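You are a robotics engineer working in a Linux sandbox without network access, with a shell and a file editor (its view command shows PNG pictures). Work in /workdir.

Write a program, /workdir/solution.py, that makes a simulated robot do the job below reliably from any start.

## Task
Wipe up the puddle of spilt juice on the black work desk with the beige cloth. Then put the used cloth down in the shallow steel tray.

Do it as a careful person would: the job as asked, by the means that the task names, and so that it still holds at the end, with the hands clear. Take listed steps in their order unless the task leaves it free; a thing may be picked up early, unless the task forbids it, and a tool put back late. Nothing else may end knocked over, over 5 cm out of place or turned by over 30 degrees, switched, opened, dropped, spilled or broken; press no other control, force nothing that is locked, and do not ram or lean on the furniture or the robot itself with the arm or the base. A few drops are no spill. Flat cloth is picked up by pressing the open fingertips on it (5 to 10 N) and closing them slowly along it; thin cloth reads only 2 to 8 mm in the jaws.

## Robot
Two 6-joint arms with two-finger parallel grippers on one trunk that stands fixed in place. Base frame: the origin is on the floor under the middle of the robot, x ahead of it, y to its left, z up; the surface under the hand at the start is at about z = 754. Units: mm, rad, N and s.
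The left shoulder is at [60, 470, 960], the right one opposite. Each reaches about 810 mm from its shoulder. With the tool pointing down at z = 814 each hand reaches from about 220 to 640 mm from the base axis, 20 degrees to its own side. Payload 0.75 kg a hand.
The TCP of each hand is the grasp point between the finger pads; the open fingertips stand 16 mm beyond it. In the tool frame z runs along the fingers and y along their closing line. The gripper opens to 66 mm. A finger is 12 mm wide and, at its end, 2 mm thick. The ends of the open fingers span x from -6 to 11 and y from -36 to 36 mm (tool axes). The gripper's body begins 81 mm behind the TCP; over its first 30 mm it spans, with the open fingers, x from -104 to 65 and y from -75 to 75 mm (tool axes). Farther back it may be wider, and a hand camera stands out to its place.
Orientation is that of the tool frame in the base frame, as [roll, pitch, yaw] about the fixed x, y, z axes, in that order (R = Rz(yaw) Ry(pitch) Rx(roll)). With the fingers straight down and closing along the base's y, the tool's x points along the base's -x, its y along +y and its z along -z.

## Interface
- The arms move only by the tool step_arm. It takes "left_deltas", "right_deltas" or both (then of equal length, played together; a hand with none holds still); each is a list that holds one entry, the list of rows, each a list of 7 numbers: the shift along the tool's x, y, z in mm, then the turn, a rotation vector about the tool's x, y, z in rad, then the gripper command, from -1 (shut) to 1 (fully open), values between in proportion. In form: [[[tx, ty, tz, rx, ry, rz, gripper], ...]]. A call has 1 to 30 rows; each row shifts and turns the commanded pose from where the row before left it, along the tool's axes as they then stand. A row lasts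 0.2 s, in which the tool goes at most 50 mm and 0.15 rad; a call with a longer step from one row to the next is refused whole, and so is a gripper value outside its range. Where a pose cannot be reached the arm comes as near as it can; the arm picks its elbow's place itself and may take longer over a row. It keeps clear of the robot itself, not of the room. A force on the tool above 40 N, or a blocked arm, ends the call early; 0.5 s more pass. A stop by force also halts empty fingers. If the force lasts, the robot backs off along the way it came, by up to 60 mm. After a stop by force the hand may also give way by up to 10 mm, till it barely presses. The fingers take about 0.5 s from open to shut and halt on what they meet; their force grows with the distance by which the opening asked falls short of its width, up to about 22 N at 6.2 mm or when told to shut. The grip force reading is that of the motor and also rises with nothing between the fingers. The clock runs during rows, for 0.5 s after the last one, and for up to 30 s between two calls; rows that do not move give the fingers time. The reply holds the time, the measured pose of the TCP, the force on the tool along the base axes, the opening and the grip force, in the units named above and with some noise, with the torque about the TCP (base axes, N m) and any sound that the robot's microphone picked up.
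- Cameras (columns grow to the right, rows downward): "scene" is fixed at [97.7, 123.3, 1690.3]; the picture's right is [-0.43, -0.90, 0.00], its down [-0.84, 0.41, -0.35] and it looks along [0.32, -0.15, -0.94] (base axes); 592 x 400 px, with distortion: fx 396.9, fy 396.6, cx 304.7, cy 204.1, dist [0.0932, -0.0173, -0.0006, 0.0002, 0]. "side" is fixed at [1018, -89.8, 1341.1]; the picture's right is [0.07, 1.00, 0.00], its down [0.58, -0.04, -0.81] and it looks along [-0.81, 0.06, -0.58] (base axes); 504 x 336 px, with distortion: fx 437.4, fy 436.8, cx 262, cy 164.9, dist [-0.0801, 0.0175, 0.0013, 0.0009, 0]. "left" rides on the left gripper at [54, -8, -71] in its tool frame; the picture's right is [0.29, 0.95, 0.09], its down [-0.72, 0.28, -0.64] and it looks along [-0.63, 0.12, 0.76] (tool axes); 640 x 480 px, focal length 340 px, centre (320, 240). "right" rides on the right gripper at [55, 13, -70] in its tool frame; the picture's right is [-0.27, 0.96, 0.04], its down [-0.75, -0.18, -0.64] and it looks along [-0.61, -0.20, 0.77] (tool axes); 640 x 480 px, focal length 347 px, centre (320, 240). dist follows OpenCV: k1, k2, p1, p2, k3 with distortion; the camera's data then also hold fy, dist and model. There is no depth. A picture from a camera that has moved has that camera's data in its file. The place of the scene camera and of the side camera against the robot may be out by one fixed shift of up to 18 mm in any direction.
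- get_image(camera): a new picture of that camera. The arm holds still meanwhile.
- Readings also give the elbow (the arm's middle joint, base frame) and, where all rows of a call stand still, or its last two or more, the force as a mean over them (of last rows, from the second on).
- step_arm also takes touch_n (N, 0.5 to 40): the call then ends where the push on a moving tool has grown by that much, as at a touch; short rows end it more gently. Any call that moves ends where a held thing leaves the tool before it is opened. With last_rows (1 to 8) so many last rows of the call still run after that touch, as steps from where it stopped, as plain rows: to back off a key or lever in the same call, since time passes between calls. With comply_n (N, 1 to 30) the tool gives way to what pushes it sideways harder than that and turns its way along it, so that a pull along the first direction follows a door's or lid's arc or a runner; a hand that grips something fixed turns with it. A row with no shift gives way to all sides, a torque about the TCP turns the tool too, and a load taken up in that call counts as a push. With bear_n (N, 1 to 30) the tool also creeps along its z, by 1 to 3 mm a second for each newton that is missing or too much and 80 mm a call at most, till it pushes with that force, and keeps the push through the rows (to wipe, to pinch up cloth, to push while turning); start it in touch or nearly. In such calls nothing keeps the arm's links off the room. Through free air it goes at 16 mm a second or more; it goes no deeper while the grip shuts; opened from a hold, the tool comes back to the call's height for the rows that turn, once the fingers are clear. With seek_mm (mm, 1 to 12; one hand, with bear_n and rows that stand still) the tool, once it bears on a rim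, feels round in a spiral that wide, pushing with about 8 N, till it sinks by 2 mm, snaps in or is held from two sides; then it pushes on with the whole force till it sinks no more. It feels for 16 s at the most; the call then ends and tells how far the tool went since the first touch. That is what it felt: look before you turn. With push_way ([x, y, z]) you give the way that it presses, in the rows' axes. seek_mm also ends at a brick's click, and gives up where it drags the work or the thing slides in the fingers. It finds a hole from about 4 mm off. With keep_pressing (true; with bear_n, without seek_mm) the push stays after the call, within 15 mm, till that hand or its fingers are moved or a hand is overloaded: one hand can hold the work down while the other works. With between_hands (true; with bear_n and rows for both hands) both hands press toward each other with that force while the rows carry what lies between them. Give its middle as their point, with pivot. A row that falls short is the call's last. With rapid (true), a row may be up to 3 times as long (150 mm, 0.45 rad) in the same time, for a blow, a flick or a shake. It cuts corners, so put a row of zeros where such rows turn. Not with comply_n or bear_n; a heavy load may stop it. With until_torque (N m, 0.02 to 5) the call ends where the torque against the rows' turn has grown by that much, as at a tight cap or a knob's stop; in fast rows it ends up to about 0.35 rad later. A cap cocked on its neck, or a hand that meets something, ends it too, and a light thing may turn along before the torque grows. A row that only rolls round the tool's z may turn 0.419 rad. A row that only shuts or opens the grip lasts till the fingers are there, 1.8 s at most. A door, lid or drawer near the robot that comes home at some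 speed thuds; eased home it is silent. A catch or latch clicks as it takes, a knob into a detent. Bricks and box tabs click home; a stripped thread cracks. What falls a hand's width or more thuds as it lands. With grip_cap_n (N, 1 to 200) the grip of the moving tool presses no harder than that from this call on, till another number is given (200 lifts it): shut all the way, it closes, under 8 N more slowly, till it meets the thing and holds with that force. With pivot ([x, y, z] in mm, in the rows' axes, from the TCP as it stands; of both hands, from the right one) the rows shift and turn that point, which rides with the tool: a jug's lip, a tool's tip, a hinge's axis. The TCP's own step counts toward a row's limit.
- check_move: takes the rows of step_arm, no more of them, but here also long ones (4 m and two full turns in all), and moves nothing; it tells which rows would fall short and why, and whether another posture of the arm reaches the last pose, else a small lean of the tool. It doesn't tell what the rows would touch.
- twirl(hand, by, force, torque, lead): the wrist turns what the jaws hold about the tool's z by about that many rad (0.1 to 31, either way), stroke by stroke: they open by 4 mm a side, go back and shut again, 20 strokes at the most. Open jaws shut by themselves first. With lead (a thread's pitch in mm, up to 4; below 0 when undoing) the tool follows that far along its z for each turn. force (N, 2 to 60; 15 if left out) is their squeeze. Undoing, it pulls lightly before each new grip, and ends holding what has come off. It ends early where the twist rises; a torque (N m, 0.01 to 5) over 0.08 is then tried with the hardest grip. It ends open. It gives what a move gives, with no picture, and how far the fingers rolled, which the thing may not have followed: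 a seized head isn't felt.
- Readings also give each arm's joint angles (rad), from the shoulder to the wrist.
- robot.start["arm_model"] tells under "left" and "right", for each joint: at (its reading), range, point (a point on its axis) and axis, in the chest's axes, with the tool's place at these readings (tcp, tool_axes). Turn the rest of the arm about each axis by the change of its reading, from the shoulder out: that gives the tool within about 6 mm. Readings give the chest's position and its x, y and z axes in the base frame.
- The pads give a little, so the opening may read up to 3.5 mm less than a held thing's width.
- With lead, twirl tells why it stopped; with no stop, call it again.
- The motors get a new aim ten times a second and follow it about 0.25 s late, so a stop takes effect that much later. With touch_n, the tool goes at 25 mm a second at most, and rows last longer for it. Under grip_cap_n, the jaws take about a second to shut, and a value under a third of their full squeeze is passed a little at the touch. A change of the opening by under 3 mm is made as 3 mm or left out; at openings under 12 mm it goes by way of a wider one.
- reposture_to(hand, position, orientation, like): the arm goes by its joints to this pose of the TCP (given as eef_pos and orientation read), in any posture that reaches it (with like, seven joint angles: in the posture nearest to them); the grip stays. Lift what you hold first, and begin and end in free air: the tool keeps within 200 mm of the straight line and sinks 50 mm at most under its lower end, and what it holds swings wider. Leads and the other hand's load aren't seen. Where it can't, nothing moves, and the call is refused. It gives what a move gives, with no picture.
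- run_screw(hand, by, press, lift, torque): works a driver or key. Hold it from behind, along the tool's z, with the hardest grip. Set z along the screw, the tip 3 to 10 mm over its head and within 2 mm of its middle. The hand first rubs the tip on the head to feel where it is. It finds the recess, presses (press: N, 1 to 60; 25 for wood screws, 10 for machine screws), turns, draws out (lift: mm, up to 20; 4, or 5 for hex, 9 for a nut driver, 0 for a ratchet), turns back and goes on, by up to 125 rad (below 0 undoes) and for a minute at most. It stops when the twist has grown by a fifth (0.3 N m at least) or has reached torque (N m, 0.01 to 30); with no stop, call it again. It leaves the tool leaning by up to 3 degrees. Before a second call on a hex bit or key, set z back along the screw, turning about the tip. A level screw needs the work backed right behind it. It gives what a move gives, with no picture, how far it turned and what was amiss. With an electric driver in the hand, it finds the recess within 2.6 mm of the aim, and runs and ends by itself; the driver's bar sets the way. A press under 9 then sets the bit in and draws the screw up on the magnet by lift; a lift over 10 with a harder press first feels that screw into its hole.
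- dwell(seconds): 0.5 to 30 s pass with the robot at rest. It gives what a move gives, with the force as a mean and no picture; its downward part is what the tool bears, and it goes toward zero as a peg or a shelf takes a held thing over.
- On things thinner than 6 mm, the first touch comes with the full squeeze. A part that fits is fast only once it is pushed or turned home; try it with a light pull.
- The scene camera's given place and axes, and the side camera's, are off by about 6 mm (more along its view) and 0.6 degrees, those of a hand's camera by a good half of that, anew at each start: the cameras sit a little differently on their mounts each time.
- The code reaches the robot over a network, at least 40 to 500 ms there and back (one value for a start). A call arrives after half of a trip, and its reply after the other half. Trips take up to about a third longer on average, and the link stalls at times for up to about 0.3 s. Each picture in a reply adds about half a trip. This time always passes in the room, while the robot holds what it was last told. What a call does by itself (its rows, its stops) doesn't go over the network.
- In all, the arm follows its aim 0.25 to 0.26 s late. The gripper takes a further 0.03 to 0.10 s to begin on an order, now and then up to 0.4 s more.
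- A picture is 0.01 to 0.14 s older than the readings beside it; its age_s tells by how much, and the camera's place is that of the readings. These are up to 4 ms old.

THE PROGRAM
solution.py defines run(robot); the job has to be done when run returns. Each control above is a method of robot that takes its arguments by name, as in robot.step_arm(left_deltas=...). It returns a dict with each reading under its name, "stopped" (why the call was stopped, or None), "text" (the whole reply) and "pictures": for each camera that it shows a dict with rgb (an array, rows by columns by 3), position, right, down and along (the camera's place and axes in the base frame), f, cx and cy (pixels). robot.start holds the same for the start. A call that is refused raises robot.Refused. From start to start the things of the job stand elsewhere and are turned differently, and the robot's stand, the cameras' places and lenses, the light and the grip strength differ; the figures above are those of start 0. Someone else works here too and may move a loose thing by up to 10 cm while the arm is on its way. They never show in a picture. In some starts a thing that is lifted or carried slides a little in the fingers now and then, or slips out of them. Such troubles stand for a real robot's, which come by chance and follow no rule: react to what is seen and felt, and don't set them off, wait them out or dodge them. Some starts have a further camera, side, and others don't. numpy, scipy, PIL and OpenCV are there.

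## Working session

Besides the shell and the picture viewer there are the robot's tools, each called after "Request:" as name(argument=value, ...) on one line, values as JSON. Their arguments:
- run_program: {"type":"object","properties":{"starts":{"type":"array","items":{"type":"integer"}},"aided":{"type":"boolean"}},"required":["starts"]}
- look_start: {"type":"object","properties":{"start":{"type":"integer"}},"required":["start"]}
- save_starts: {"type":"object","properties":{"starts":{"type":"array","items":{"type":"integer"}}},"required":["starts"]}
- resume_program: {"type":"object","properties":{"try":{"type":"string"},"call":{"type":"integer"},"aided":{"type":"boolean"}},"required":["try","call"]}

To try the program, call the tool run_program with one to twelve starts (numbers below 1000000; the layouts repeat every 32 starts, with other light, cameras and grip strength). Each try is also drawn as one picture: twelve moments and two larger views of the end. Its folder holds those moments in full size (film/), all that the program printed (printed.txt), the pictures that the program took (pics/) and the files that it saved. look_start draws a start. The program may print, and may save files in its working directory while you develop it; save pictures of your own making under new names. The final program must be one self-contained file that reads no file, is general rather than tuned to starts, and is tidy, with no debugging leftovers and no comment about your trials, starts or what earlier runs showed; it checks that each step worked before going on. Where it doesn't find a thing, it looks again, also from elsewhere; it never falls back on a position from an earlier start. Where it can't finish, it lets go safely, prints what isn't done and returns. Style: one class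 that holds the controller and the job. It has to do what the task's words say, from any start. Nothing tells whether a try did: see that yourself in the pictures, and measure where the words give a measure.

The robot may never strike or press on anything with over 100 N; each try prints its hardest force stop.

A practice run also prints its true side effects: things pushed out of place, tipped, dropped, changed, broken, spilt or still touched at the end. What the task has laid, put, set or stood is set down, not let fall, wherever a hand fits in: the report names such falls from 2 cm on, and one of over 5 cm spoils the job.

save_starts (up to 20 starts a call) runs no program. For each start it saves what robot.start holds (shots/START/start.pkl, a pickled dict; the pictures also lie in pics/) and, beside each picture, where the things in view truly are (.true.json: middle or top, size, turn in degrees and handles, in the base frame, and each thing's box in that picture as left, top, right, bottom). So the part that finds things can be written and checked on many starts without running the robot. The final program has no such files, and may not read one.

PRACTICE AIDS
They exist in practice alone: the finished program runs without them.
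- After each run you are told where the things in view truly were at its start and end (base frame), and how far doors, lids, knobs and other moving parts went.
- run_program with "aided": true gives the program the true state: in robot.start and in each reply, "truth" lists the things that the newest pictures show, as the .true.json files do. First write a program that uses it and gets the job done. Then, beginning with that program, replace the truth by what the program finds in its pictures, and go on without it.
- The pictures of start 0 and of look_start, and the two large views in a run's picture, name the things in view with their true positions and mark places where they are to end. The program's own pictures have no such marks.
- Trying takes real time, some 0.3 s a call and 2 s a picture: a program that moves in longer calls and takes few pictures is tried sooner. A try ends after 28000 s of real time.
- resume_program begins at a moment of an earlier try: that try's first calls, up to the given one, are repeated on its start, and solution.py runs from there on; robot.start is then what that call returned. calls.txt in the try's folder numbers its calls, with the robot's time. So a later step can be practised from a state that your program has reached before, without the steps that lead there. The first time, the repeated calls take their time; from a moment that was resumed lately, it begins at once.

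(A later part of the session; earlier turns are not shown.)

```bash
cd /workdir && cat src/b_vision.py && cat src/z_dev.py
```

```text
# ---------------------------------------------------------------- geometry

def heading(yaw):
    return np.stack([np.cos(yaw), np.sin(yaw)], axis=-1)


def axes(yaw):
    """Rows: the directions along and across something that is turned by yaw."""
    return np.array([heading(yaw), heading(yaw + np.pi / 2)])


def bearing(vector):
    return np.arctan2(vector[..., 1], vector[..., 0])


def wrap(angle, period=2 * np.pi):
    return (angle + period / 2) % period - period / 2


def at_height(xy, z):
    xy = np.asarray(xy, float)[..., :2]
    return np.concatenate([xy, np.full(xy.shape[:-1] + (1,), z)], axis=-1)


def tray_outline(tray, margin=0.0):
    signs = np.array([[1, 1], [1, 0], [1, -1], [0, -1], [-1, -1], [-1, 0], [-1, 1], [0, 1]])
    return tray["centre"] + (signs * (TRAY_HALF + margin)) @ axes(tray["yaw"])


def circle(centre, radius):
    return centre + radius * heading(np.arange(8) * np.pi / 4)


def tray_distance(tray, xy):
    local = (xy - tray["centre"]) @ axes(tray["yaw"]).T
    return np.linalg.norm(np.maximum(np.abs(local) - TRAY_HALF, 0), axis=-1)


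def tool_turn(pose):
    return Rotation.from_euler("ZXY", pose[..., 3:] * [1, 1, -1]) * FINGERS_DOWN


def read_pose(readings, hand):
    turn = Rotation.from_euler("xyz", readings[hand + "_orientation"]) * FINGERS_DOWN.inv()
    return np.append(readings[hand + "_eef_pos"], turn.as_euler("ZXY") * [1, 1, -1])


def shifted(pose, along=0.0, across=0.0, up=0.0):
    """The pose moved along its yaw, across it and upward."""
    result = np.array(pose, float)
    cos, sin = np.cos(result[..., 3]), np.sin(result[..., 3])
    result[..., 0] += along * cos - across * sin
    result[..., 1] += along * sin + across * cos
    result[..., 2] += up
    return result


def distance_from(hand, place):
    return np.linalg.norm(place[..., :2] - SHOULDER[hand][:2], axis=-1)


def to_polar(hand, pose):
    """The pose as the arm has it: distance and bearing from the shoulder, and yaw against that bearing."""
    swing = bearing(pose[..., :2] - SHOULDER[hand][:2])
    result = np.array(pose, float)
    result[..., 0], result[..., 1], result[..., 3] = distance_from(hand, pose), swing, wrap(pose[..., 3] - swing)
    return result


def from_polar(hand, polar):
    result = np.array(polar, float)
    result[..., 3] += result[..., 1]
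    result[..., :2] = SHOULDER[hand][:2] + result[..., :1] * heading(result[..., 1])
    return result


def path(hand, start, end, pace):
    """The poses from start (left out) to end, one for each row, on a way that swings about the shoulder."""
    start, end = to_polar(hand, start), to_polar(hand, end)
    fine = from_polar(hand, np.linspace(start, end, 21))
    turns = tool_turn(fine)
    rows = 20 * max(np.linalg.norm(np.diff(fine[:, :3], axis=0), axis=1).max() / pace,
                    (turns[:-1].inv() * turns[1:]).magnitude().max() / 0.135)
    return from_polar(hand, np.linspace(start, end, int(rows) + 2)[1:])


def elbow_and_wrist(hand, pose):
    wrist = pose[..., :3] - HAND_LENGTH * tool_turn(pose).apply(UP)
    chord = wrist - SHOULDER[hand]
    span = np.linalg.norm(chord, axis=-1, keepdims=True)
    normal = UP - chord * chord[..., 2:] / span ** 2
    rise = np.sqrt(np.maximum(LINK ** 2 - span ** 2 / 4, 0))
    return wrist - chord / 2 + rise * normal / np.linalg.norm(normal, axis=-1, keepdims=True), wrist


def plate_distance(points):
    return np.linalg.norm(points - np.clip(points, *PLATE), axis=-1)


def strain(hand, poses, desk):
    """For each pose, how awkward it is: infinite if out of reach or too near the desk or the board."""
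    turns = tool_turn(poses).as_matrix()
    elbow, wrist = elbow_and_wrist(hand, poses)
    span = np.linalg.norm(wrist - SHOULDER[hand], axis=1)
    sideways = at_height(heading(bearing(wrist - SHOULDER[hand]) + np.pi / 2), 0.0)
    bend = (np.cross(wrist - elbow, turns[:, :, 2]) * sideways).sum(axis=1) / LINK
    hull = poses[:, None, :3] + HAND_HULL @ turns.transpose(0, 2, 1)
    twist = np.abs(to_polar(hand, poses)[:, 3])
    possible = (span < 2 * LINK - 14) & (distance_from(hand, wrist) > 150) & (bend > 0.2) & (twist < 2.5) \
        & (hull[..., 2].min(axis=1) > desk + 18) & (plate_distance(hull).min(axis=1) > 18)
    return np.where(possible, (np.maximum(span - 530, 0) / 35) ** 2 + 0.1 * twist ** 2, np.inf)


def poses_at(place, z, yaws, banks=(0.0,), leans=(0.0,)):
    return np.array([[*place, z, *angles] for angles in itertools.product(yaws, banks, leans)])


def arm_spheres(hand, pose, holding=False):
    """Centres and radii of spheres that together hold the arm, and the cloth if it hangs from the hand."""
    shoulder, tcp = SHOULDER[hand], pose[:3]
    elbow, wrist = elbow_and_wrist(hand, pose)
    palm, snout, one_side, other_side = tcp + tool_turn(pose).apply(
        [[40, 0, -100], [-85, 0, -100], [0, 70, -110], [0, -70, -110]])
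    rods = [(shoulder - 100 * UP, shoulder, 75), (shoulder, elbow, 50), (elbow, wrist, 48),
            (wrist, tcp, 45), (palm, snout, 38), (one_side, other_side, 40)]
    if holding:
        rods.append((shifted(pose, -60, up=-35)[:3], shifted(pose, 60, up=-35)[:3], 58))
    return np.concatenate([np.linspace(a, b, 12) for a, b, _ in rods]), np.repeat([rod[2] for rod in rods], 12)


def hidden_share(eye, places, centres, radii):
    """The share of the places that the spheres hide from the eye."""
    rays = (places - eye) / np.linalg.norm(places - eye, axis=1, keepdims=True)
    miss = ((centres - eye) ** 2).sum(axis=1) - (rays @ (centres - eye).T) ** 2
    return (miss < radii ** 2).any(axis=1).mean()


# ---------------------------------------------------------------- pictures

def project(view, points):
    """Pixels of base-frame points, and whether they fall within the picture."""
    rel = np.asarray(points, float) - view["position"]
    depth = np.maximum(rel @ view["along"], 1.0)
    x, y = rel @ view["right"] / depth, rel @ view["down"] / depth
    r2 = np.minimum(x * x + y * y, 2.0)
    if view.get("dist") is not None:
        k1, k2, p1, p2, k3 = view["dist"][:5]
        gain = 1 + r2 * (k1 + r2 * (k2 + r2 * k3))
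        x, y = (x * gain + 2 * p1 * x * y + p2 * (r2 + 2 * x * x),
                y * gain + 2 * p2 * x * y + p1 * (r2 + 2 * y * y))
    u, v = view["f"] * x + view["cx"], view.get("fy", view["f"]) * y + view["cy"]
    rows, cols = view["rgb"].shape[:2]
    inside = (depth > 1) & (r2 < 2) & (u > 1) & (u < cols - 2) & (v > 1) & (v < rows - 2)
    return np.clip(np.stack([u, v], axis=-1), -4000, 4000), inside


def to_plane(view, pixels, z):
    """Where the rays through these pixels meet the level plane at z."""
    matrix = np.array([[view["f"], 0, view["cx"]], [0, view.get("fy", view["f"]), view["cy"]], [0, 0, 1]])
    flat = cv2.undistortPoints(np.asarray(pixels, float).reshape(-1, 1, 2), matrix, view.get("dist"))[:, 0]
    rays = flat[:, :1] * view["right"] + flat[:, 1:] * view["down"] + view["along"]
    return (view["position"] + rays * (z - view["position"][2]) / np.minimum(rays[:, 2:], -0.05))[:, :2]


def turned(view, rotation_vector):
    """The view with its camera turned about the view's pivot."""
    turn = Rotation.from_rotvec(rotation_vector)
    result = dict(view, **{key: turn.apply(view[key]) for key in ("right", "down", "along")})
    result["position"] = view["pivot"] + turn.apply(view["position"] - view["pivot"])
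    return result


def colour_layers(rgb):
    """Log brightness, warmth and greenness against the picture's own grey, and where it is burnt out."""
    smooth = cv2.GaussianBlur(rgb.astype(np.float32), (0, 0), 1.0)
    red, green, blue = cv2.split(np.log(smooth + 4))
    light = np.log(cv2.GaussianBlur(rgb.astype(np.float32).mean(axis=2), (0, 0), 0.6) + 4)
    tint = np.dstack([red - blue, green - (red + blue) / 2])
    samples = tint[::4, ::4][(light[::4, ::4] > np.log(22)) & (light[::4, ::4] < np.log(170))]
    grey = np.zeros(2, np.float32)
    for width in (0.15, 0.12, 0.1, 0.1, 0.1):
        weight = np.exp(-((samples - grey) ** 2).sum(axis=1) / (2 * width ** 2))
        grey = weight @ samples / max(weight.sum(), 1e-6)
    return np.dstack([light, tint - grey, smooth.max(axis=2) > 243]).astype(np.float32)


def robot_mask(view, readings, holder):
    """The pixels of a fixed camera that the arms, their board and a held cloth may cover."""
    mask = np.zeros(view["rgb"].shape[:2], np.uint8)
    for hand in SHOULDER:
        centres, radii = arm_spheres(hand, read_pose(readings, hand), hand == holder)
        sizes = view["f"] * radii / np.maximum((centres - view["position"]) @ view["along"], 50.0)
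        for (u, v), size in zip(project(view, centres)[0], sizes):
            cv2.circle(mask, (int(u), int(v)), int(size), 1, -1)
    xs, ys = np.linspace(*PLATE[:, 0], 4), np.linspace(*PLATE[:, 1], 11)
    for i, j in itertools.product(range(len(xs) - 1), range(len(ys) - 1)):
        pixels, _ = project(view, list(itertools.product(xs[i:i + 2], ys[j:j + 2], PLATE[:, 2])))
        cv2.fillConvexPoly(mask, cv2.convexHull(pixels.astype(np.int32)), 1)
    return mask


def finger_mask(view, tcp, rotation, opening):
    """The pixels of a hand camera that the hand's own fingers may cover."""
    mask = np.zeros(view["rgb"].shape[:2], np.uint8)
    for side in (-1, 1):
        corners = [[x, side * (opening / 2 + y), z]
                   for z, xs, ys in ((18, (-8, 12), (-2, 5)), (-15, (-14, 15), (-2, 20)), (-55, (-22, 20), (-2, 42)))
                   for x in xs for y in ys]
        pixels, _ = project(view, tcp + np.array(corners) @ rotation.T)
        cv2.fillConvexPoly(mask, cv2.convexHull(pixels.astype(np.int32)), 1)
    return mask


def make_view(camera, picture, readings, holder=None):
    """A picture with its colour layers and a last layer that tells where the robot is in the way."""
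    view = dict(picture, rgb=np.asarray(picture["rgb"]), on_hand=camera in SHOULDER)
    for key in ("position", "right", "down", "along", "dist"):
        if view.get(key) is not None:
            view[key] = np.array(view[key], float)
    if view["on_hand"]:
        view["pivot"] = np.array(readings[camera + "_eef_pos"], float)
        rotation = Rotation.from_euler("xyz", readings[camera + "_orientation"]).as_matrix()
        hidden = finger_mask(view, view["pivot"], rotation, readings[camera + "_grip_width"])
    else:
        view["pivot"] = view["position"]
        hidden = robot_mask(view, readings, holder)
    view["layers"] = colour_layers(view["rgb"])
    view["hidden"] = hidden
    return view


def sample(view, grid, z):
    """The colour layers at a 2-D array of places on the plane z, and which of them are in sight."""
    pixels, inside = project(view, at_height(grid, z))
    pixels = pixels.astype(np.float32)
    layers = cv2.remap(view["layers"], pixels, None, cv2.INTER_LINEAR, borderMode=cv2.BORDER_REPLICATE)
    return layers, inside & (cv2.remap(view["hidden"], pixels, None, cv2.INTER_NEAREST) == 0)


def make_grid(low, high, cell):
    return np.stack(np.meshgrid(np.arange(low[0], high[0], cell), np.arange(low[1], high[1], cell),
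                                indexing="ij"), axis=-1)


def within_range(xy, limit=900.0):
    """Places near enough to an arm to be part of the job."""
    return (np.hypot(xy[..., 0] - SHOULDER["left"][0], np.abs(xy[..., 1]) - SHOULDER["left"][1]) < limit) \
        & (xy[..., 0] > -250)


def top_view(view, z, cell, near=None, radius=260.0):
    """The picture redrawn from above: the places, their colour layers and which are in sight."""
    if near is None:
        coarse = make_grid((-250, -1400), (1000, 1400), 25.0)
        useful = sample(view, coarse, z)[1] & within_range(coarse)
        if view["on_hand"]:
            useful &= np.linalg.norm(coarse - view["position"][:2], axis=-1) < 2 * (view["position"][2] - z)
        places = coarse[useful] if useful.any() else coarse[0, :1]
        grid = make_grid(places.min(axis=0) - 100, places.max(axis=0) + 100, cell)
    else:
        grid = make_grid(near - radius, near + radius, cell)
    return (grid, *sample(view, grid, z))


def disc(radius):
    size = 2 * int(round(radius)) + 1
    return cv2.getStructuringElement(cv2.MORPH_ELLIPSE, (size, size))


def blobs(mask, cell, smallest, largest, border=30.0):
    """Each patch of the mask within these areas: a window around it, and the filled patch in that window."""
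    count, labels, stats, _ = cv2.connectedComponentsWithStats(mask.astype(np.uint8), connectivity=4)
    pad = int(border / cell)
    for label in range(1, count):
        left, top, width, height, cells = stats[label]
        if smallest <= cells * cell ** 2 <= largest:
            window = np.s_[max(top - pad, 0):top + height + pad, max(left - pad, 0):left + width + pad]
            yield window, ndimage.binary_fill_holes(labels[window] == label)


def signed_distance(patch, cell):
    """Distance from the patch's edge: positive outside, negative inside."""
    patch = patch.astype(np.uint8)
    return cell * (cv2.distanceTransform(1 - patch, cv2.DIST_L2, 3) - cv2.distanceTransform(patch, cv2.DIST_L2, 3))


def best_of(found):
    return max(found, key=lambda thing: thing["score"], default=None)


# ---------------------------------------------------------------- finding the things

def find_puddle(view, z, near=None):
    """A strongly coloured, roundish patch with dark bare desk all around it."""
    cell = 2.5
    grid, layers, seen = top_view(view, z, cell, near, 150.0)
    mask = cv2.morphologyEx((layers[..., 1] > 0.42).astype(np.uint8), cv2.MORPH_OPEN, disc(2))
    mask = cv2.morphologyEx(mask, cv2.MORPH_CLOSE, disc(3))
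    found = []
    for window, patch in blobs(mask, cell, 500, 14000):
        light, warmth = layers[window][..., 0], layers[window][..., 1]
        distance = signed_distance(patch, cell)
        ring = (distance > 7) & (distance < 25)
        places = grid[window][patch]
        centre, radius = cv2.minEnclosingCircle(places.astype(np.float32))
        roundness = len(places) * cell ** 2 / (np.pi * radius ** 2)
        bare = np.mean(warmth[ring] < 0.25)
        contrast = np.median(light[patch]) - np.median(light[ring])
        in_picture = project(view, at_height(grid[window][distance < 6], z))[1].all()
        if in_picture and within_range(np.array(centre), 830) and roundness > 0.35 and bare > 0.8 \
                and contrast > -0.45 and seen[window][patch].mean() > 0.6:
            score = roundness + bare + min(np.median(warmth[patch]), 0.9) + min(len(places) * cell ** 2 / 2000, 1) \
                - np.percentile(light[ring], 90) + np.percentile(light[ring], 50)
            found.append({"centre": np.array(centre), "radius": radius, "score": score,
                          "whole": seen[window][distance < 6].all()})
    return best_of(found)


def find_cloth(view, z, near=None, tray=None):
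    """A bright, faintly warm patch of the cloth's size; tray is an empty tray to leave out."""
    cell = 2.5
    grid, layers, seen = top_view(view, z + CLOTH_THICKNESS, cell, near)
< truncated lines 325-344 >
...ss[window][hem], 12) - np.percentile(likeness[window][open_ring], 88)
            warmer = tint - np.percentile(warmth[window][open_ring], 35)
            if not within_range(np.array(middle), 850) or edge < 0.15 or warmer < 0.05 or tint > 0.5:
                continue
            score = min(edge, 0.6) + 0.3 * edge + 5 * min(warmer, 0.15) + area / max(sides[0] * sides[1], 1) \
                - abs(np.log(area / 22000))
            found.append({"centre": places.mean(axis=0), "size": np.array(sorted(sides, reverse=True)),
                          "yaw": np.radians(degrees) + (0 if sides[0] > sides[1] else np.pi / 2),
                          "places": places, "score": score, "whole": open_ring.sum() > 0.93 * ring.sum()})
    return best_of([thing for thing in found if thing["score"] > 1.0])


def tray_guesses(view, z, near=None):
    """Likely (centre, yaw) of the tray: rectangles of its size that are brighter inside along every side."""
    cell = 3.5
    grid, layers, seen = top_view(view, z + TRAY_RIM, cell, near)
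    light = layers[..., 0]
    size = int(np.hypot(*light.shape))
    middle = (light.shape[1] / 2, light.shape[0] / 2)
    half = np.round(TRAY_HALF / cell).astype(int)
    slack = 5 if view["on_hand"] else 3
    guesses = []
    for degrees in range(0, 180, 5):
        matrix = cv2.getRotationMatrix2D(middle, degrees, 1.0)
        matrix[:, 2] += size / 2 - np.array(middle)
        image = cv2.warpAffine(light, matrix, (size, size), borderMode=cv2.BORDER_REPLICATE)
        clear = cv2.warpAffine(seen.astype(np.uint8), matrix, (size, size), flags=cv2.INTER_NEAREST) > 0
        sides = []
        for axis, sign in itertools.product((0, 1), (1, -1)):
            step = np.clip((np.roll(image, sign, axis) - np.roll(image, -2 * sign, axis)) / 0.45, -0.3, 1)
            length = int(1.7 * half[1 - axis]) | 1
            step = cv2.blur(np.where(clear, step, np.float32(0.3)), (length, 1) if axis == 0 else (1, length))
            step = cv2.dilate(step, np.ones((slack, 1) if axis == 0 else (1, slack), np.uint8))
            sides.append(np.roll(step, -sign * half[axis], axis))
        score = sum(sides) / 4 + np.minimum.reduce(sides)
        back = cv2.invertAffineTransform(matrix)
        for _ in range(3):
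            _, value, _, (col, row) = cv2.minMaxLoc(score)
            cv2.circle(score, (col, row), int(70 / cell), -1.0, -1)
            guesses.append((value, grid[0, 0] + cell * (back @ [col, row, 1])[::-1], bearing(back[::-1, 1])))
    chosen = []
    for value, centre, yaw in sorted(guesses, key=lambda guess: -guess[0]):
        if value > 0.65 and all(np.linalg.norm(centre - other) > 40 for other, _ in chosen):
            chosen.append((centre, yaw))
    return chosen[:5]


def rim_line(view, tray, axis, sign, reach):
    """Two pixels on the outermost thin, bright, grey line near one side of the tray, and its contrast.

    None if that side is hidden.
    """
    normal, tangent = sign * axes(tray["yaw"])[axis], axes(tray["yaw"])[1 - axis]
    along = np.arange(14 - TRAY_HALF[1 - axis], TRAY_HALF[1 - axis] - 13, 2.0)
    across = np.arange(-reach, reach + 13, 0.25)
    gap, band = (9, 43) if view["on_hand"] else (21, 31)
    count = len(across) - gap - band
    best = None
    for slope in np.linspace(-1, 1, 29) * min(reach / 100, 0.14):
        line = tray["centre"] + along[:, None] * (tangent + slope * normal) + TRAY_HALF[axis] * normal
        layers, seen = sample(view, line[:, None] + across[:, None] * normal, tray["z"])
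        clear = seen[:, :count] & seen[:, gap + 8:][:, :count]
        rows = clear.sum(axis=0)
        if rows[np.abs(across[:count]) < reach / 2].min() < 10:
            continue
        outside = cv2.dilate(layers[..., 0] * seen, np.ones((1, band), np.uint8))[:, gap + band // 2:][:, :count]
        step = (layers[:, :count, 0] - 2 * np.maximum(layers[:, :count, 1] - 0.15, 0) - outside) * clear
        contrast = step.sum(axis=0) / np.maximum(rows, 10)
        support = np.clip(step, -0.1, 0.25).sum(axis=0) / np.maximum(rows, 10)
        merit = support * (1 + across[:count] / 70) + 0.04 * contrast
        peaks = np.flatnonzero((contrast == ndimage.maximum_filter1d(contrast, 17)) & (rows > 0))
        for peak in peaks:
            if best is None or merit[peak] > best[0]:
                best = merit[peak], line[clear[:, peak]][[0, -1]] + across[peak] * normal, contrast[peak]
    return None if best is None else (project(view, at_height(best[1], tray["z"]))[0], best[2])


def rim_lines(view, tray, reach):
    lines = {side: rim_line(view, tray, *side, reach) for side in itertools.product((0, 1), (1, -1))}
    return {side: line for side, line in lines.items() if line is not None}


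def fit_tray(view, z, centre, yaw):
    """Fit the rim.  Seen from a hand, its perspective also gives its height and the hand's true tilt."""
    spread = np.array([15.0, 0.04, 0.04, 1e-4] if view["on_hand"] else [0.01, 1e-5, 1e-5, 0.02])
    state = np.array([*centre, yaw, 0.0, 0.0, 0.0, 0.0])

    def unpack(state):
        return {"centre": state[:2], "yaw": state[2], "z": z + TRAY_RIM + state[3], "tilt": np.append(state[4:6], 0)}

    def misfit(state, lines):
        tray = unpack(state)
        level = turned(view, tray["tilt"])
        errors = [(to_plane(level, pixels, tray["z"]) - tray["centre"]) @ axes(tray["yaw"])[axis] * sign
                  - TRAY_HALF[axis] * (1 + state[6]) for (axis, sign), (pixels, _) in lines.items()]
        return np.concatenate([*errors, 0.4 * state[3:] / spread])

    for reach in (26.0, 10.0, 3.0) if view["on_hand"] else (9.0, 5.0):
        tray = unpack(state)
        lines = rim_lines(turned(view, tray["tilt"]), tray, reach)
        if len(lines) < 3:
            return None
        state = least_squares(misfit, state, args=(lines,), x_scale=[1, 1, 0.01, *spread]).x
    tray = unpack(state)
    local = make_grid(-TRAY_HALF - 24, TRAY_HALF + 24, 2.0)
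    layers, seen = sample(turned(view, tray["tilt"]), tray["centre"] + local @ axes(tray["yaw"]), tray["z"])
    beyond = (np.abs(local) - TRAY_HALF).max(axis=-1)
    floor, around = seen & (beyond < -12), seen & (beyond > 8)
    if floor.sum() < 200 or around.sum() < 200:
        return None
    brighter, warmer = (np.median(layers[floor], axis=0) - np.median(layers[around], axis=0))[:2]
    contrast = min(line[1] for line in lines.values())
    error = np.abs(misfit(state, lines)).max()
    tray["score"] = min(contrast, 0.6) + min(brighter, 0.6) + 0.3 * (len(lines) == 4) - 0.15 * error
    tray.update(error=error, whole=len(lines) == 4, dev=[contrast, brighter, warmer, state[6]])
    return tray if contrast > 0.12 and brighter > 0.05 and warmer < 0.2 and error < 3 else None


def find_tray(view, z, before=None):
    """The tray; if it was seen before, only that neighbourhood is searched."""
    if before is None:
        guesses = tray_guesses(view, z)
    else:
        guesses = [(before["centre"], before["yaw"])] + tray_guesses(view, z, before["centre"])
    fits = [fit_tray(view, z, centre, yaw) for centre, yaw in guesses]
    return best_of([tray for tray in fits if tray is not None and tray["score"] > 0.6 and within_range(tray["centre"])])


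def find_stain(view, z, puddle, bare):
    """Juice that is left around the puddle's place, as a warm tint; its radius is 0 if the desk is clean."""
    cell = 2.5
    grid, layers, seen = top_view(view, z, cell, puddle["centre"], 150.0)
    offsets = grid - puddle["centre"]
    distance = np.linalg.norm(offsets, axis=-1) - puddle["radius"]
    usable = seen & (bare(grid) | (distance < 35))
    inner, outer = usable & (distance < 60), usable & (distance > 40) & (distance < 100)
    if seen[distance < 15].mean() < 0.8 or outer.sum() < 500:
        return None
    weight = usable[..., None].astype(np.float32)
    smooth = cv2.GaussianBlur(layers * weight, (0, 0), 3.0) / (cv2.GaussianBlur(weight, (0, 0), 3.0)[..., None] + 1e-6)
    lighting = np.dstack([np.ones_like(distance), offsets, smooth[..., 0]])
    tint = smooth[..., 1] - lighting @ np.linalg.lstsq(lighting[outer], smooth[outer, 1], rcond=None)[0]
    stained = inner & (tint > max(0.035, 5 * np.median(np.abs(tint[outer]))))
    DEV.update(tint=tint * usable, noise=np.median(np.abs(tint[outer])), peak=tint[inner].max())
    if stained.sum() * cell ** 2 < 200:
        return {"centre": puddle["centre"], "radius": 0.0, "tint": 0.0}
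    centre, radius = cv2.minEnclosingCircle(grid[stained].astype(np.float32))
    return {"centre": np.array(centre), "radius": radius, "tint": tint[stained].max()}


def cloth_slide(view, z, outline):
    """How far the cloth under a hand lies from the places in outline; None if no cloth shows there."""
    cell, margin = 5.0, 22
    grid, layers, seen = top_view(view, z + CLOTH_THICKNESS, cell, outline.mean(axis=0))
    expected = np.zeros(seen.shape, np.float32)
    expected[tuple(np.clip(np.round((outline - grid[0, 0]) / cell).astype(int), 0, min(seen.shape) - 1).T)] = 1
    distance = signed_distance(expected, cell)
    core, around = seen & (distance < -15), seen & (distance > 10) & (distance < 80)
    if core.sum() < 20 or around.sum() < 20:
        return None
    light, warmth = np.moveaxis((layers - np.median(layers[core], axis=0))[..., :2], -1, 0)
    alike = (warmth > -0.08) & (warmth < 0.25) & (light > -0.7)
    if np.mean((warmth[around] < -0.08) | (light[around] < -0.7)) < 0.4:
        return None
    votes = np.where(seen, 2 * alike - 1, 0).astype(np.float32)
    fit = cv2.matchTemplate(votes, expected[margin:-margin, margin:-margin], cv2.TM_CCORR)
    slides = make_grid((-margin, -margin), (margin + 1, margin + 1), 1) * cell
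    return slides.reshape(-1, 2)[(fit - 0.3 * np.linalg.norm(slides, axis=-1)).argmax()]


DEV = {}


def bare_desk(view, z, puddle):
    """A function that tells which places are free desk, dark and plain like that around the puddle."""
    cell = 5.0
    grid, layers, seen = top_view(view, z, cell, puddle["centre"], 600.0)
    light, warmth = layers[..., 0], cv2.GaussianBlur(layers[..., 1], (0, 0), 1.0)
    distance = np.linalg.norm(grid - puddle["centre"], axis=-1) - puddle["radius"]
    around = (distance > 10) & (distance < 50)
    taken = (light > np.median(light[around]) + 0.55) | (warmth > np.median(warmth[around]) + 0.12)
    free = (seen & (cv2.dilate(taken.astype(np.uint8), disc(2)) == 0)) | (distance < 25)

    def is_free(places):
        index = np.clip(np.round((places - grid[0, 0]) / cell).astype(int), 0, min(free.shape) - 1)
        return free[index[..., 0], index[..., 1]]

    return is_free


# ================================================================ development only
import pickle as _pickle, time as _time, traceback as _tb
np.set_printoptions(precision=2, suppress=True, linewidth=200)
_LOG = []
def _log(*a): _LOG.append(" ".join(str(x) for x in a))
def _short(r):
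    if isinstance(r, dict): return {k: (np.round(v, 2).tolist() if not isinstance(v, (bool, np.bool_)) else bool(v)) for k, v in r.items() if np.size(v) < 8}
    if isinstance(r, np.ndarray): return r.round(2).tolist() if r.size < 8 else f"<{r.shape}>"
    return "<f>" if callable(r) else r

class _Spy:
    def __init__(s, robot):
        s.r = robot; s.start = robot.start; s.Refused = robot.Refused; s.n = 0; s.job = None; s.truth = None
    def step_arm(s, **kw):
        l = s.r.step_arm(**kw); s.n += 1
        for h in SHOULDER:
            if h + "_deltas" in kw:
                p = read_pose(l, h); e = p - s.job.aim[h]
                _log(f"    #{s.n} t={l['t']} {h[0]} {p[:3].round(1).tolist()} {np.degrees(p[3:]).round().tolist()} e={e[:3].round(1).tolist()} F={l[h+'_wrist_force']} w={l[h+'_grip_width']}" + (f" STOP {l['stopped']}" if l['stopped'] else ""))
        if l["stopped"] or "sound" in l: _log("      ", l["text"][:400].replace("\n", " | "), l.get("sound"))
        return l
    def get_image(s, camera):
        r = s.r.get_image(camera=camera); s.n += 1
        s.truth = r.get("truth")
        return r

class _Dev(SpillWiper):
    views = []; stack = []
    def look(self, camera):
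        v = SpillWiper.look(self, camera)
        tag = f"{self.robot.n:03d}_{camera}_{'-'.join(self.stack)}"
        tr = {t["name"]: t for t in self.robot.truth or [] if "centre" in t and ("cloth" in t["name"] or "tray" in t["name"])}
        _log(f"    #{self.robot.n} look {camera}", *[f"{k[-5:]}={t['centre']}" + (f" top={t['top_z']} c={np.array(t['corners']).astype(int).tolist()} open={t.get('lies_open')}" if 'corners' in t else f" yaw={t['yaw']}") for k, t in tr.items()])
        d = {k: x for k, x in v.items() if k not in ("layers", "hidden", "rgb")}
        d["png"] = cv2.imencode(".png", v["rgb"][:, :, ::-1])[1]
        self.views.append(dict(tag=tag, camera=camera, picture=d, readings={k: x for k, x in self.readings.items() if k.startswith(("left", "right", "t"))and k != "text"},
                               holder=self.holder, truth=tr, desk=self.desk, tray=self.tray, puddle=self.puddle, cloth=self.cloth or getattr(self, "_cloth", None), ties=list(self.ties)))
        return v
    def snap(self, *cams):
        for c in cams:
            if c in SHOULDER or c in self.fixed_cameras:
                self.stack.append("snap"); self.look(c); self.stack.pop()

def _wrap(name):
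    f = getattr(SpillWiper, name)
    def g(self, *a, **k):
        self.stack.append(name)
        if name in ("survey", "pick_up", "wipe", "lay_down", "put_in_tray"): _log(f"{name} t={self.readings['t']} cpu={_time.process_time():.1f}")
        if name == "pick_up" and self.cloth: self._cloth = self.cloth
        try:
            r = f(self, *a, **k)
            if name == "locate" and a[0] == "cloth": self._cloth = r
            if _SNAP:
                if name == "travel" and self.holder and "stand_aside" not in self.stack: self.snap("side", *((self.holder, "scene") if "put_in_tray" in self.stack else ()))
                if name == "stand_aside" and "wipe" in self.stack and self.holder: self.snap("side", self.holder)
                if name == "lower" and "let_go" in self.stack: self.snap("side")
                if name == "press": self.snap("side")
                if name in ("put_in_tray", "lay_down"): self.snap("side")
        finally: self.stack.pop()
        if name not in ("travel", "lower", "press", "stand_aside", "let_go"):
            _log(f"  {name}", *[_short(x) for x in a], "->", _short(r), *([f"ties={[(t[0][0], t[2].round(1).tolist()) for t in self.ties]} desk={self.desk:.1f}"] if name in ("survey", "pick_up") else []))
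        return r
    setattr(_Dev, name, g)
for _n in _WRAP: _wrap(_n)

def run(robot):
    spy = _Spy(robot); job = spy.job = _Dev(spy)
    try: job.run()
    except Exception: print(_tb.format_exc())
    finally:
        open("log.txt", "w").write("\n".join(_LOG) + "\n")
        _pickle.dump(job.views, open("views.pkl", "wb"))
        print("t", job.readings["t"], "steps", [l.split()[0] for l in _LOG if l[0] != " "])
```

```bash
cd /workdir && sed -n 318,352p src/b_vision.py; cat t7.py; cat t9.py; cat lib.py; cat tv.py; ls
```

```text
    return best_of(found)


def find_cloth(view, z, near=None, tray=None):
    """A bright, faintly warm patch of the cloth's size; tray is an empty tray to leave out."""
    cell = 2.5
    grid, layers, seen = top_view(view, z + CLOTH_THICKNESS, cell, near)
    light, warmth, _, burnt = cv2.split(cv2.GaussianBlur(layers, (0, 0), 1.0))
    warmth = np.where(burnt > 0.3, np.maximum(warmth, 0.1), warmth)
    likeness = light + 3.5 * np.clip(warmth, -0.1, 0.15) - 2.0 * np.clip(warmth - 0.45, 0, 0.2)
    allowed = project(view, at_height(grid, z + CLOTH_THICKNESS))[1]
    if tray is not None:
        allowed &= tray_distance(tray, grid) > 3
    found = []
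    for level in np.arange(4.3, 6.0, 0.12):
        mask = cv2.morphologyEx(((likeness > level) & allowed).astype(np.uint8), cv2.MORPH_CLOSE, disc(1))
        for window, patch in blobs(cv2.morphologyEx(mask, cv2.MORPH_OPEN, disc(6)), cell, 7000, 60000):
            distance = signed_distance(patch, cell)
            ring, hem = (distance > 3) & (distance < 11), (distance < -3) & (distance > -11)
            open_ring = ring & seen[window]
            if open_ring.sum() < 0.4 * ring.sum():
                continue
            places = grid[window][patch]
            middle, sides, degrees = cv2.minAreaRect(places.astype(np.float32))
            area = len(places) * cell ** 2
            tint = np.median(warmth[window][patch])
            edge = np.percentile(likeness[window][hem], 12) - np.percentile(likeness[window][open_ring], 88)
            warmer = tint - np.percentile(warmth[window][open_ring], 35)
            if not within_range(np.array(middle), 850) or edge < 0.15 or warmer < 0.05 or tint > 0.5:
                continue
            score = min(edge, 0.6) + 0.3 * edge + 5 * min(warmer, 0.15) + area / max(sides[0] * sides[1], 1) \
                - abs(np.log(area / 22000))
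            found.append({"centre": places.mean(axis=0), "size": np.array(sorted(sides, reverse=True)),
                          "yaw": np.radians(degrees) + (0 if sides[0] > sides[1] else np.pi / 2),
                          "places": places, "score": score, "whole": open_ring.sum() > 0.93 * ring.sum()})
import sys,re
from show import views,crop
exec(open('tv.py').read().split("if __name__")[0])
ims=[];labs=[]
for run in sys.argv[1:]:
    for V in views(run):
        if re.search('scene_wipe-locate',V['tag']):
            v=make_view('scene',V['picture'],V['readings'],V['holder'])
            g,l,seen=top_view(v,750.,1.5,V['puddle']['centre'],150)
            px=project(v,at_height(g,750))[0].astype(np.float32)
            rgb=cv2.remap(v['rgb'],px,None,1)[:,:,::-1]
            w=cv2.GaussianBlur(l[...,1],(0,0),4)
            ims.append(np.hstack([np.clip(rgb*1.7,0,255).astype(np.uint8),cv2.applyColorMap(np.clip((w+0.1)/0.4*255,0,255).astype(np.uint8),cv2.COLORMAP_JET)//(2-seen[...,None]).astype(np.uint8)]));labs.append(run+' '+V['tag'][:3])
sheet(ims,'view/b.png',4,(400,200),labs)
import sys,re
from show import views,crop
exec(open('tv.py').read().split("if __name__")[0])
ims=[];labs=[]
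for run in sys.argv[1:]:
    for V in views(run):
        if re.search('(left|right)_pick_up$',V['tag']):
            v=make_view(V['camera'],V['picture'],V['readings']);c=V['cloth'];off=V['ties'][0][2]
            g,l,seen=top_view(v,758.,2.5,c['centre']+off,180)
            px=project(v,at_height(g,758))[0].astype(np.float32)
            rgb=cv2.remap(v['rgb'],px,None,1)[:,:,::-1]*seen[...,None]
            m=np.zeros(seen.shape,np.uint8);i=np.round((c['places']+off-g[0,0])/2.5).astype(int);m[i[:,0],i[:,1]]=1
            rgb=rgb.astype(np.uint8).copy();cv2.drawContours(rgb,cv2.findContours(m,0,1)[0],-1,(0,255,0),1)
            J=lambda a:cv2.applyColorMap(np.clip(a*255,0,255).astype(np.uint8),cv2.COLORMAP_JET)*seen[...,None]
            ims.append(np.vstack([rgb,J((l[...,0]-3)/2.6),J((l[...,1]+.3)/.9)]).astype(np.uint8));labs.append(run+' '+V['tag'][:3])
sheet(ims,'view/a.png',6,(260,780),labs)
import json,pickle,glob,numpy as np
def load(s): return pickle.load(open(f'/workdir/shots/{s}/start.pkl','rb'))
def truth(s):
    th={}
    for f in glob.glob(f'/workdir/shots/{s}/pics/*.true.json'):
        for t in json.load(open(f))['things']:
            if 'centre' in t: th[t['name']]=t
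    return th
import cv2
def project(p,P):
    d=np.asarray(P,float)-p['position']
    z=d@p['along']; x=d@p['right']/z; y=d@p['down']/z
    if p.get('dist') is not None:
        k1,k2,p1,p2,k3=p['dist']; r=x*x+y*y; g=1+k1*r+k2*r*r+k3*r**3
        x,y=x*g+2*p1*x*y+p2*(r+2*x*x),y*g+p1*(r+2*y*y)+2*p2*x*y
    return np.stack([p['f']*x+p['cx'],p.get('fy',p['f'])*y+p['cy']],-1)
def trayrect(t,z=None,size=(160,100)):
    a=np.radians(t['yaw']);u=np.array([np.cos(a),np.sin(a)]);v=np.array([-u[1],u[0]])
    return np.array([[*(np.array(t['centre'][:2])+u*i*size[0]/2+v*j*size[1]/2),t['foot_top_z'][1] if z is None else z] for i,j in((1,1),(1,-1),(-1,-1),(-1,1))])
def loadpic(f):
    p=json.load(open(f[:-4]+'.json'))
    for k in('position','right','down','along','dist'):
        if k in p:p[k]=np.array(p[k],float)
    p['rgb']=cv2.imread(f)[:,:,::-1].copy(); return p
import os,time,sys
from lib import load,truth,trayrect
from sheet import sheet
exec(open('src/a_head.py').read()+open('src/b_vision.py').read())
def draw(v,z,t,c,p):
    im=v['rgb'][:,:,::-1].copy()
    cv2.drawContours(im,cv2.findContours(v['hidden'],1,1)[0],-1,(255,0,0),1)
    P=lambda q,z,v=v:project(v,at_height(q,z))[0].round().astype(np.int32)
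    if t: cv2.polylines(im,[P(tray_outline(t),t['z'],turned(v,t['tilt']))],True,(0,255,0),1)
    if c: cv2.polylines(im,[P(c['centre']+(np.array([[1,1],[1,-1],[-1,-1],[-1,1]])*c['size']/2)@axes(c['yaw']),z+8)],True,(255,0,255),1)
    if p: cv2.polylines(im,[P(p['centre']+p['radius']*heading(np.linspace(0,6.28,20)),z)],True,(255,255,0),1)
    return im
if __name__=='__main__':
    cam=sys.argv[1]
    S=sorted(int(s) for s in os.listdir('shots')) if len(sys.argv)<3 else [int(a) for a in sys.argv[2:]]
    ims=[];labs=[];T=np.zeros(4)
    for s in S:
        d=load(s);th=truth(s)
        if cam not in d['pictures']: continue
        t0=time.process_time();v=make_view(cam,d['pictures'][cam],d)
        t1=time.process_time();t=find_tray(v,750.)
        t2=time.process_time();c=find_cloth(v,750.,tray=t)
        t3=time.process_time();p=find_puddle(v,750.);T+=np.diff([t0,t1,t2,t3,time.process_time()])
        o=f'{s:3d} ';bad=False
        if t is None:o+='NO TRAY ';bad=True
        else:
            o+=f"tray sc={t['score']:.2f} e={t['error']:.1f} w={int(t['whole'])} "
            if 'steel tool tray' in th:
                e=t['centre']-th['steel tool tray']['centre'][:2];o+=f"{e.round()} {np.degrees(wrap(t['yaw']-np.radians(th['steel tool tray']['yaw']),np.pi)):.1f} "
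                bad|=np.linalg.norm(e)>40
        if c is None:o+='NO CLOTH ';bad=True
        else:
            o+=f"| cloth sc={c['score']:.2f} w={int(c['whole'])} {c['size'].round()} "
            if 'beige cloth' in th:
                e=c['centre']-th['beige cloth']['centre'][:2];o+=f'{e.round()} ';bad|=np.linalg.norm(e)>40
        if p is None:o+='NO PUDDLE';bad=True
        else:
            o+=f"| pud sc={p['score']:.2f} w={int(p['whole'])} r={p['radius']:.0f} {p['centre'].round()}"
            if c: dd=np.linalg.norm(p['centre']-c['centre']);o+=f' d={dd:.0f}';bad|=abs(dd-230)>50
        if bad or len(sys.argv)>2 or os.environ.get('ALL'): print(o,'BAD' if bad else '')
        if bad or len(sys.argv)>2: ims.append(draw(v,750.,t,c,p));labs.append(str(s))
    print(T/len(S),len(ims),'of',len(S))
    if ims: sheet(ims[:16],'view/a.png',4,(480,330),labs)
base_exp.py
build.sh
lib.py
mock.py
pics
res.pkl
runs
sheet.py
shots
show.py
solution.py
src
start0
t3.py
t4.py
t5.py
t6.py
t7.py
t8.py
t9.py
tv.py
tv2.py
view
```

```bash
cd /workdir && cat mock.py show.py t6.py t8.py; ls runs 2>/dev/null | head -40
```

```text
"""Dry run of the motion logic on a saved start: ideal arms, start pictures only."""
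import sys,os,numpy as np,time
from lib import load,truth
from scipy.spatial.transform import Rotation as R
def mock(s,verbose):
    G={};exec(open('/workdir/solution.py').read(),G)
    G['find_stain']=lambda v,z,p,b:{'centre':p['centre'],'radius':0.}
    G['_Dev'].tie=lambda *a:None
    class Mock:
        class Refused(Exception):pass
        def __init__(m):
            m.start=load(s);m.l={k:v for k,v in m.start.items() if k not in('pictures','arm_model')}
            m.p={h:np.array(m.l[h+'_eef_pos'],float) for h in('left','right')};m.R={h:R.from_euler('xyz',m.l[h+'_orientation']) for h in m.p}
        def step_arm(m,**kw):
            l=dict(m.l)
            for h in m.p:
                if h+'_deltas' not in kw: continue
                rows=kw[h+'_deltas'][0];assert 1<=len(rows)<=30
                for r in rows:
                    assert np.linalg.norm(r[:3])<=50 and np.linalg.norm(r[3:6])<=.15 and abs(r[6])<=1,r
                    m.p[h]=m.p[h]+m.R[h].apply(r[:3]);m.R[h]=m.R[h]*R.from_rotvec(r[3:6])
                p=m.p[h].copy();p[2]=max(p[2],772)
                l[h+'_eef_pos']=list(p);l[h+'_orientation']=list(m.R[h].as_euler('xyz'));l[h+'_wrist_force']=[0,0,round(float(p[2]-m.p[h][2]),1)];l[h+'_grip_width']=max(10,33*(1+r[6]))
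            l['t']=round(l['t']+.2*len(rows)+.6,1);l['stopped']=None;m.l=l;return l
        def get_image(m,camera): return {'pictures':{camera:m.start['pictures'][camera]}}
    os.makedirs('/tmp/mock',exist_ok=True);os.chdir('/tmp/mock');t=time.process_time();print('==',s);G['run'](Mock())
    for l in G['_LOG']:
        if verbose>1 or (verbose and 'choose' in l): print(l[:220])
    print('cpu',round(time.process_time()-t,1))
for s in sys.argv[2:]: mock(int(s),int(sys.argv[1]))
"""show.py pattern cols run... : sheet of the saved views whose tag matches"""
import sys,pickle,re,cv2,numpy as np,glob
from sheet import sheet
from lib import project
def views(run):
    f=glob.glob(f'/workdir/runs/{run}/**/views.pkl',recursive=True)[0]
    V=pickle.load(open(f,'rb'))
    for v in V: v['picture']['rgb']=cv2.imdecode(v['picture']['png'],1)[:,:,::-1].copy()
    return V
def crop(v,half=190,at=None):
    p=v['picture'];im=p['rgb'][:,:,::-1]
    if v['camera'] in('left','right'): return im.copy()
    if at is None:
        at=v['truth']['beige cloth']['centre'] if 'beige cloth' in v['truth'] else v['readings'][v['holder']+'_eef_pos'] if v['holder'] else [*v['tray']['centre'],770] if v['tray'] else None
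    if at is None: return im.copy()
    u=project(p,at);k=p['f']*half/((np.array(at)-p['position'])@p['along'])/200
    return cv2.warpAffine(im,np.array([[k,0,u[0]-200*k],[0,k,u[1]-150*k]]),(400,300),flags=cv2.INTER_CUBIC|cv2.WARP_INVERSE_MAP)
if __name__=='__main__':
    ims=[];labs=[];cols=int(sys.argv[2])
    for run in sys.argv[3:]:
        for v in views(run):
            if re.search(sys.argv[1],v['tag']): ims.append(crop(v));labs.append(run.split('start')[1]+' '+v['tag'].replace('-snap',''))
    w=min(480,1800//cols);sheet(ims[:40],'view/a.png',cols,(w,w*3//4),labs)
import sys,re
from show import views
exec(open('tv.py').read().split("if __name__")[0])
ims=[]
_rl=rim_line
def rim_line(view,tray,axis,sign,reach):
    r=_rl(view,tray,axis,sign,reach)
    L.append((reach,r));return r
for run in sys.argv[1:]:
    V=[v for v in views(run) if re.search('(left|right)_survey',v['tag'])][0]
    v=make_view(V['camera'],V['picture'],V['readings']);L=[]
    fit_tray(v,750.,V['tray']['centre'],V['tray']['yaw']);L0=L[:];t=find_tray(v,750.,V['tray']);L=L0
    T=V['truth'].get('steel tool tray')
    print(run,[None if r is None else round(float(r[1]),1) for a,r in L],t and {k:np.round(x,2).tolist() for k,x in t.items() if k!='whole'},T and (T['centre'],T['yaw'],T['foot_top_z']))
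    im=draw(v,750.,t,None,None)
    for i,(a,r) in enumerate(L):
        if r: cv2.line(im,*map(tuple,r[0].astype(int).tolist()),[(0,0,255),(0,255,255),(255,0,255)][min(i//4,2)],1)
    ims.append(im)
sheet(ims,'view/a.png',4 if len(ims)>4 else 2,(480,360) if len(ims)>4 else (640,480))
import sys,re
from show import views,crop
exec(open('tv.py').read().split("if __name__")[0])
for run in sys.argv[1:]:
    print(run)
    for V in views(run):
        if V['camera']=='side' and 'beige cloth' in V['truth']:
            h=V['holder'] or min(SHOULDER,key=lambda h:V['readings'][h+'_eef_pos'][2]);p=read_pose(V['readings'],h);T=V['truth']['beige cloth']
            if p[2]>950: continue
            d=np.array(T['centre'])-p[:3];C=(np.array(T['corners'])[:,:2]-p[:2])@axes(p[3]).T
            print('  ',V['tag'][9:-5].ljust(32),'z',round(p[2]),np.degrees(p[4:]).round(),np.append(axes(p[3])@d[:2],d[2]).round(),C.round().astype(int).tolist())
003_start0
004_start0
005_start0
006_start1
009_start13
009_start20
009_start5
009_start8
```

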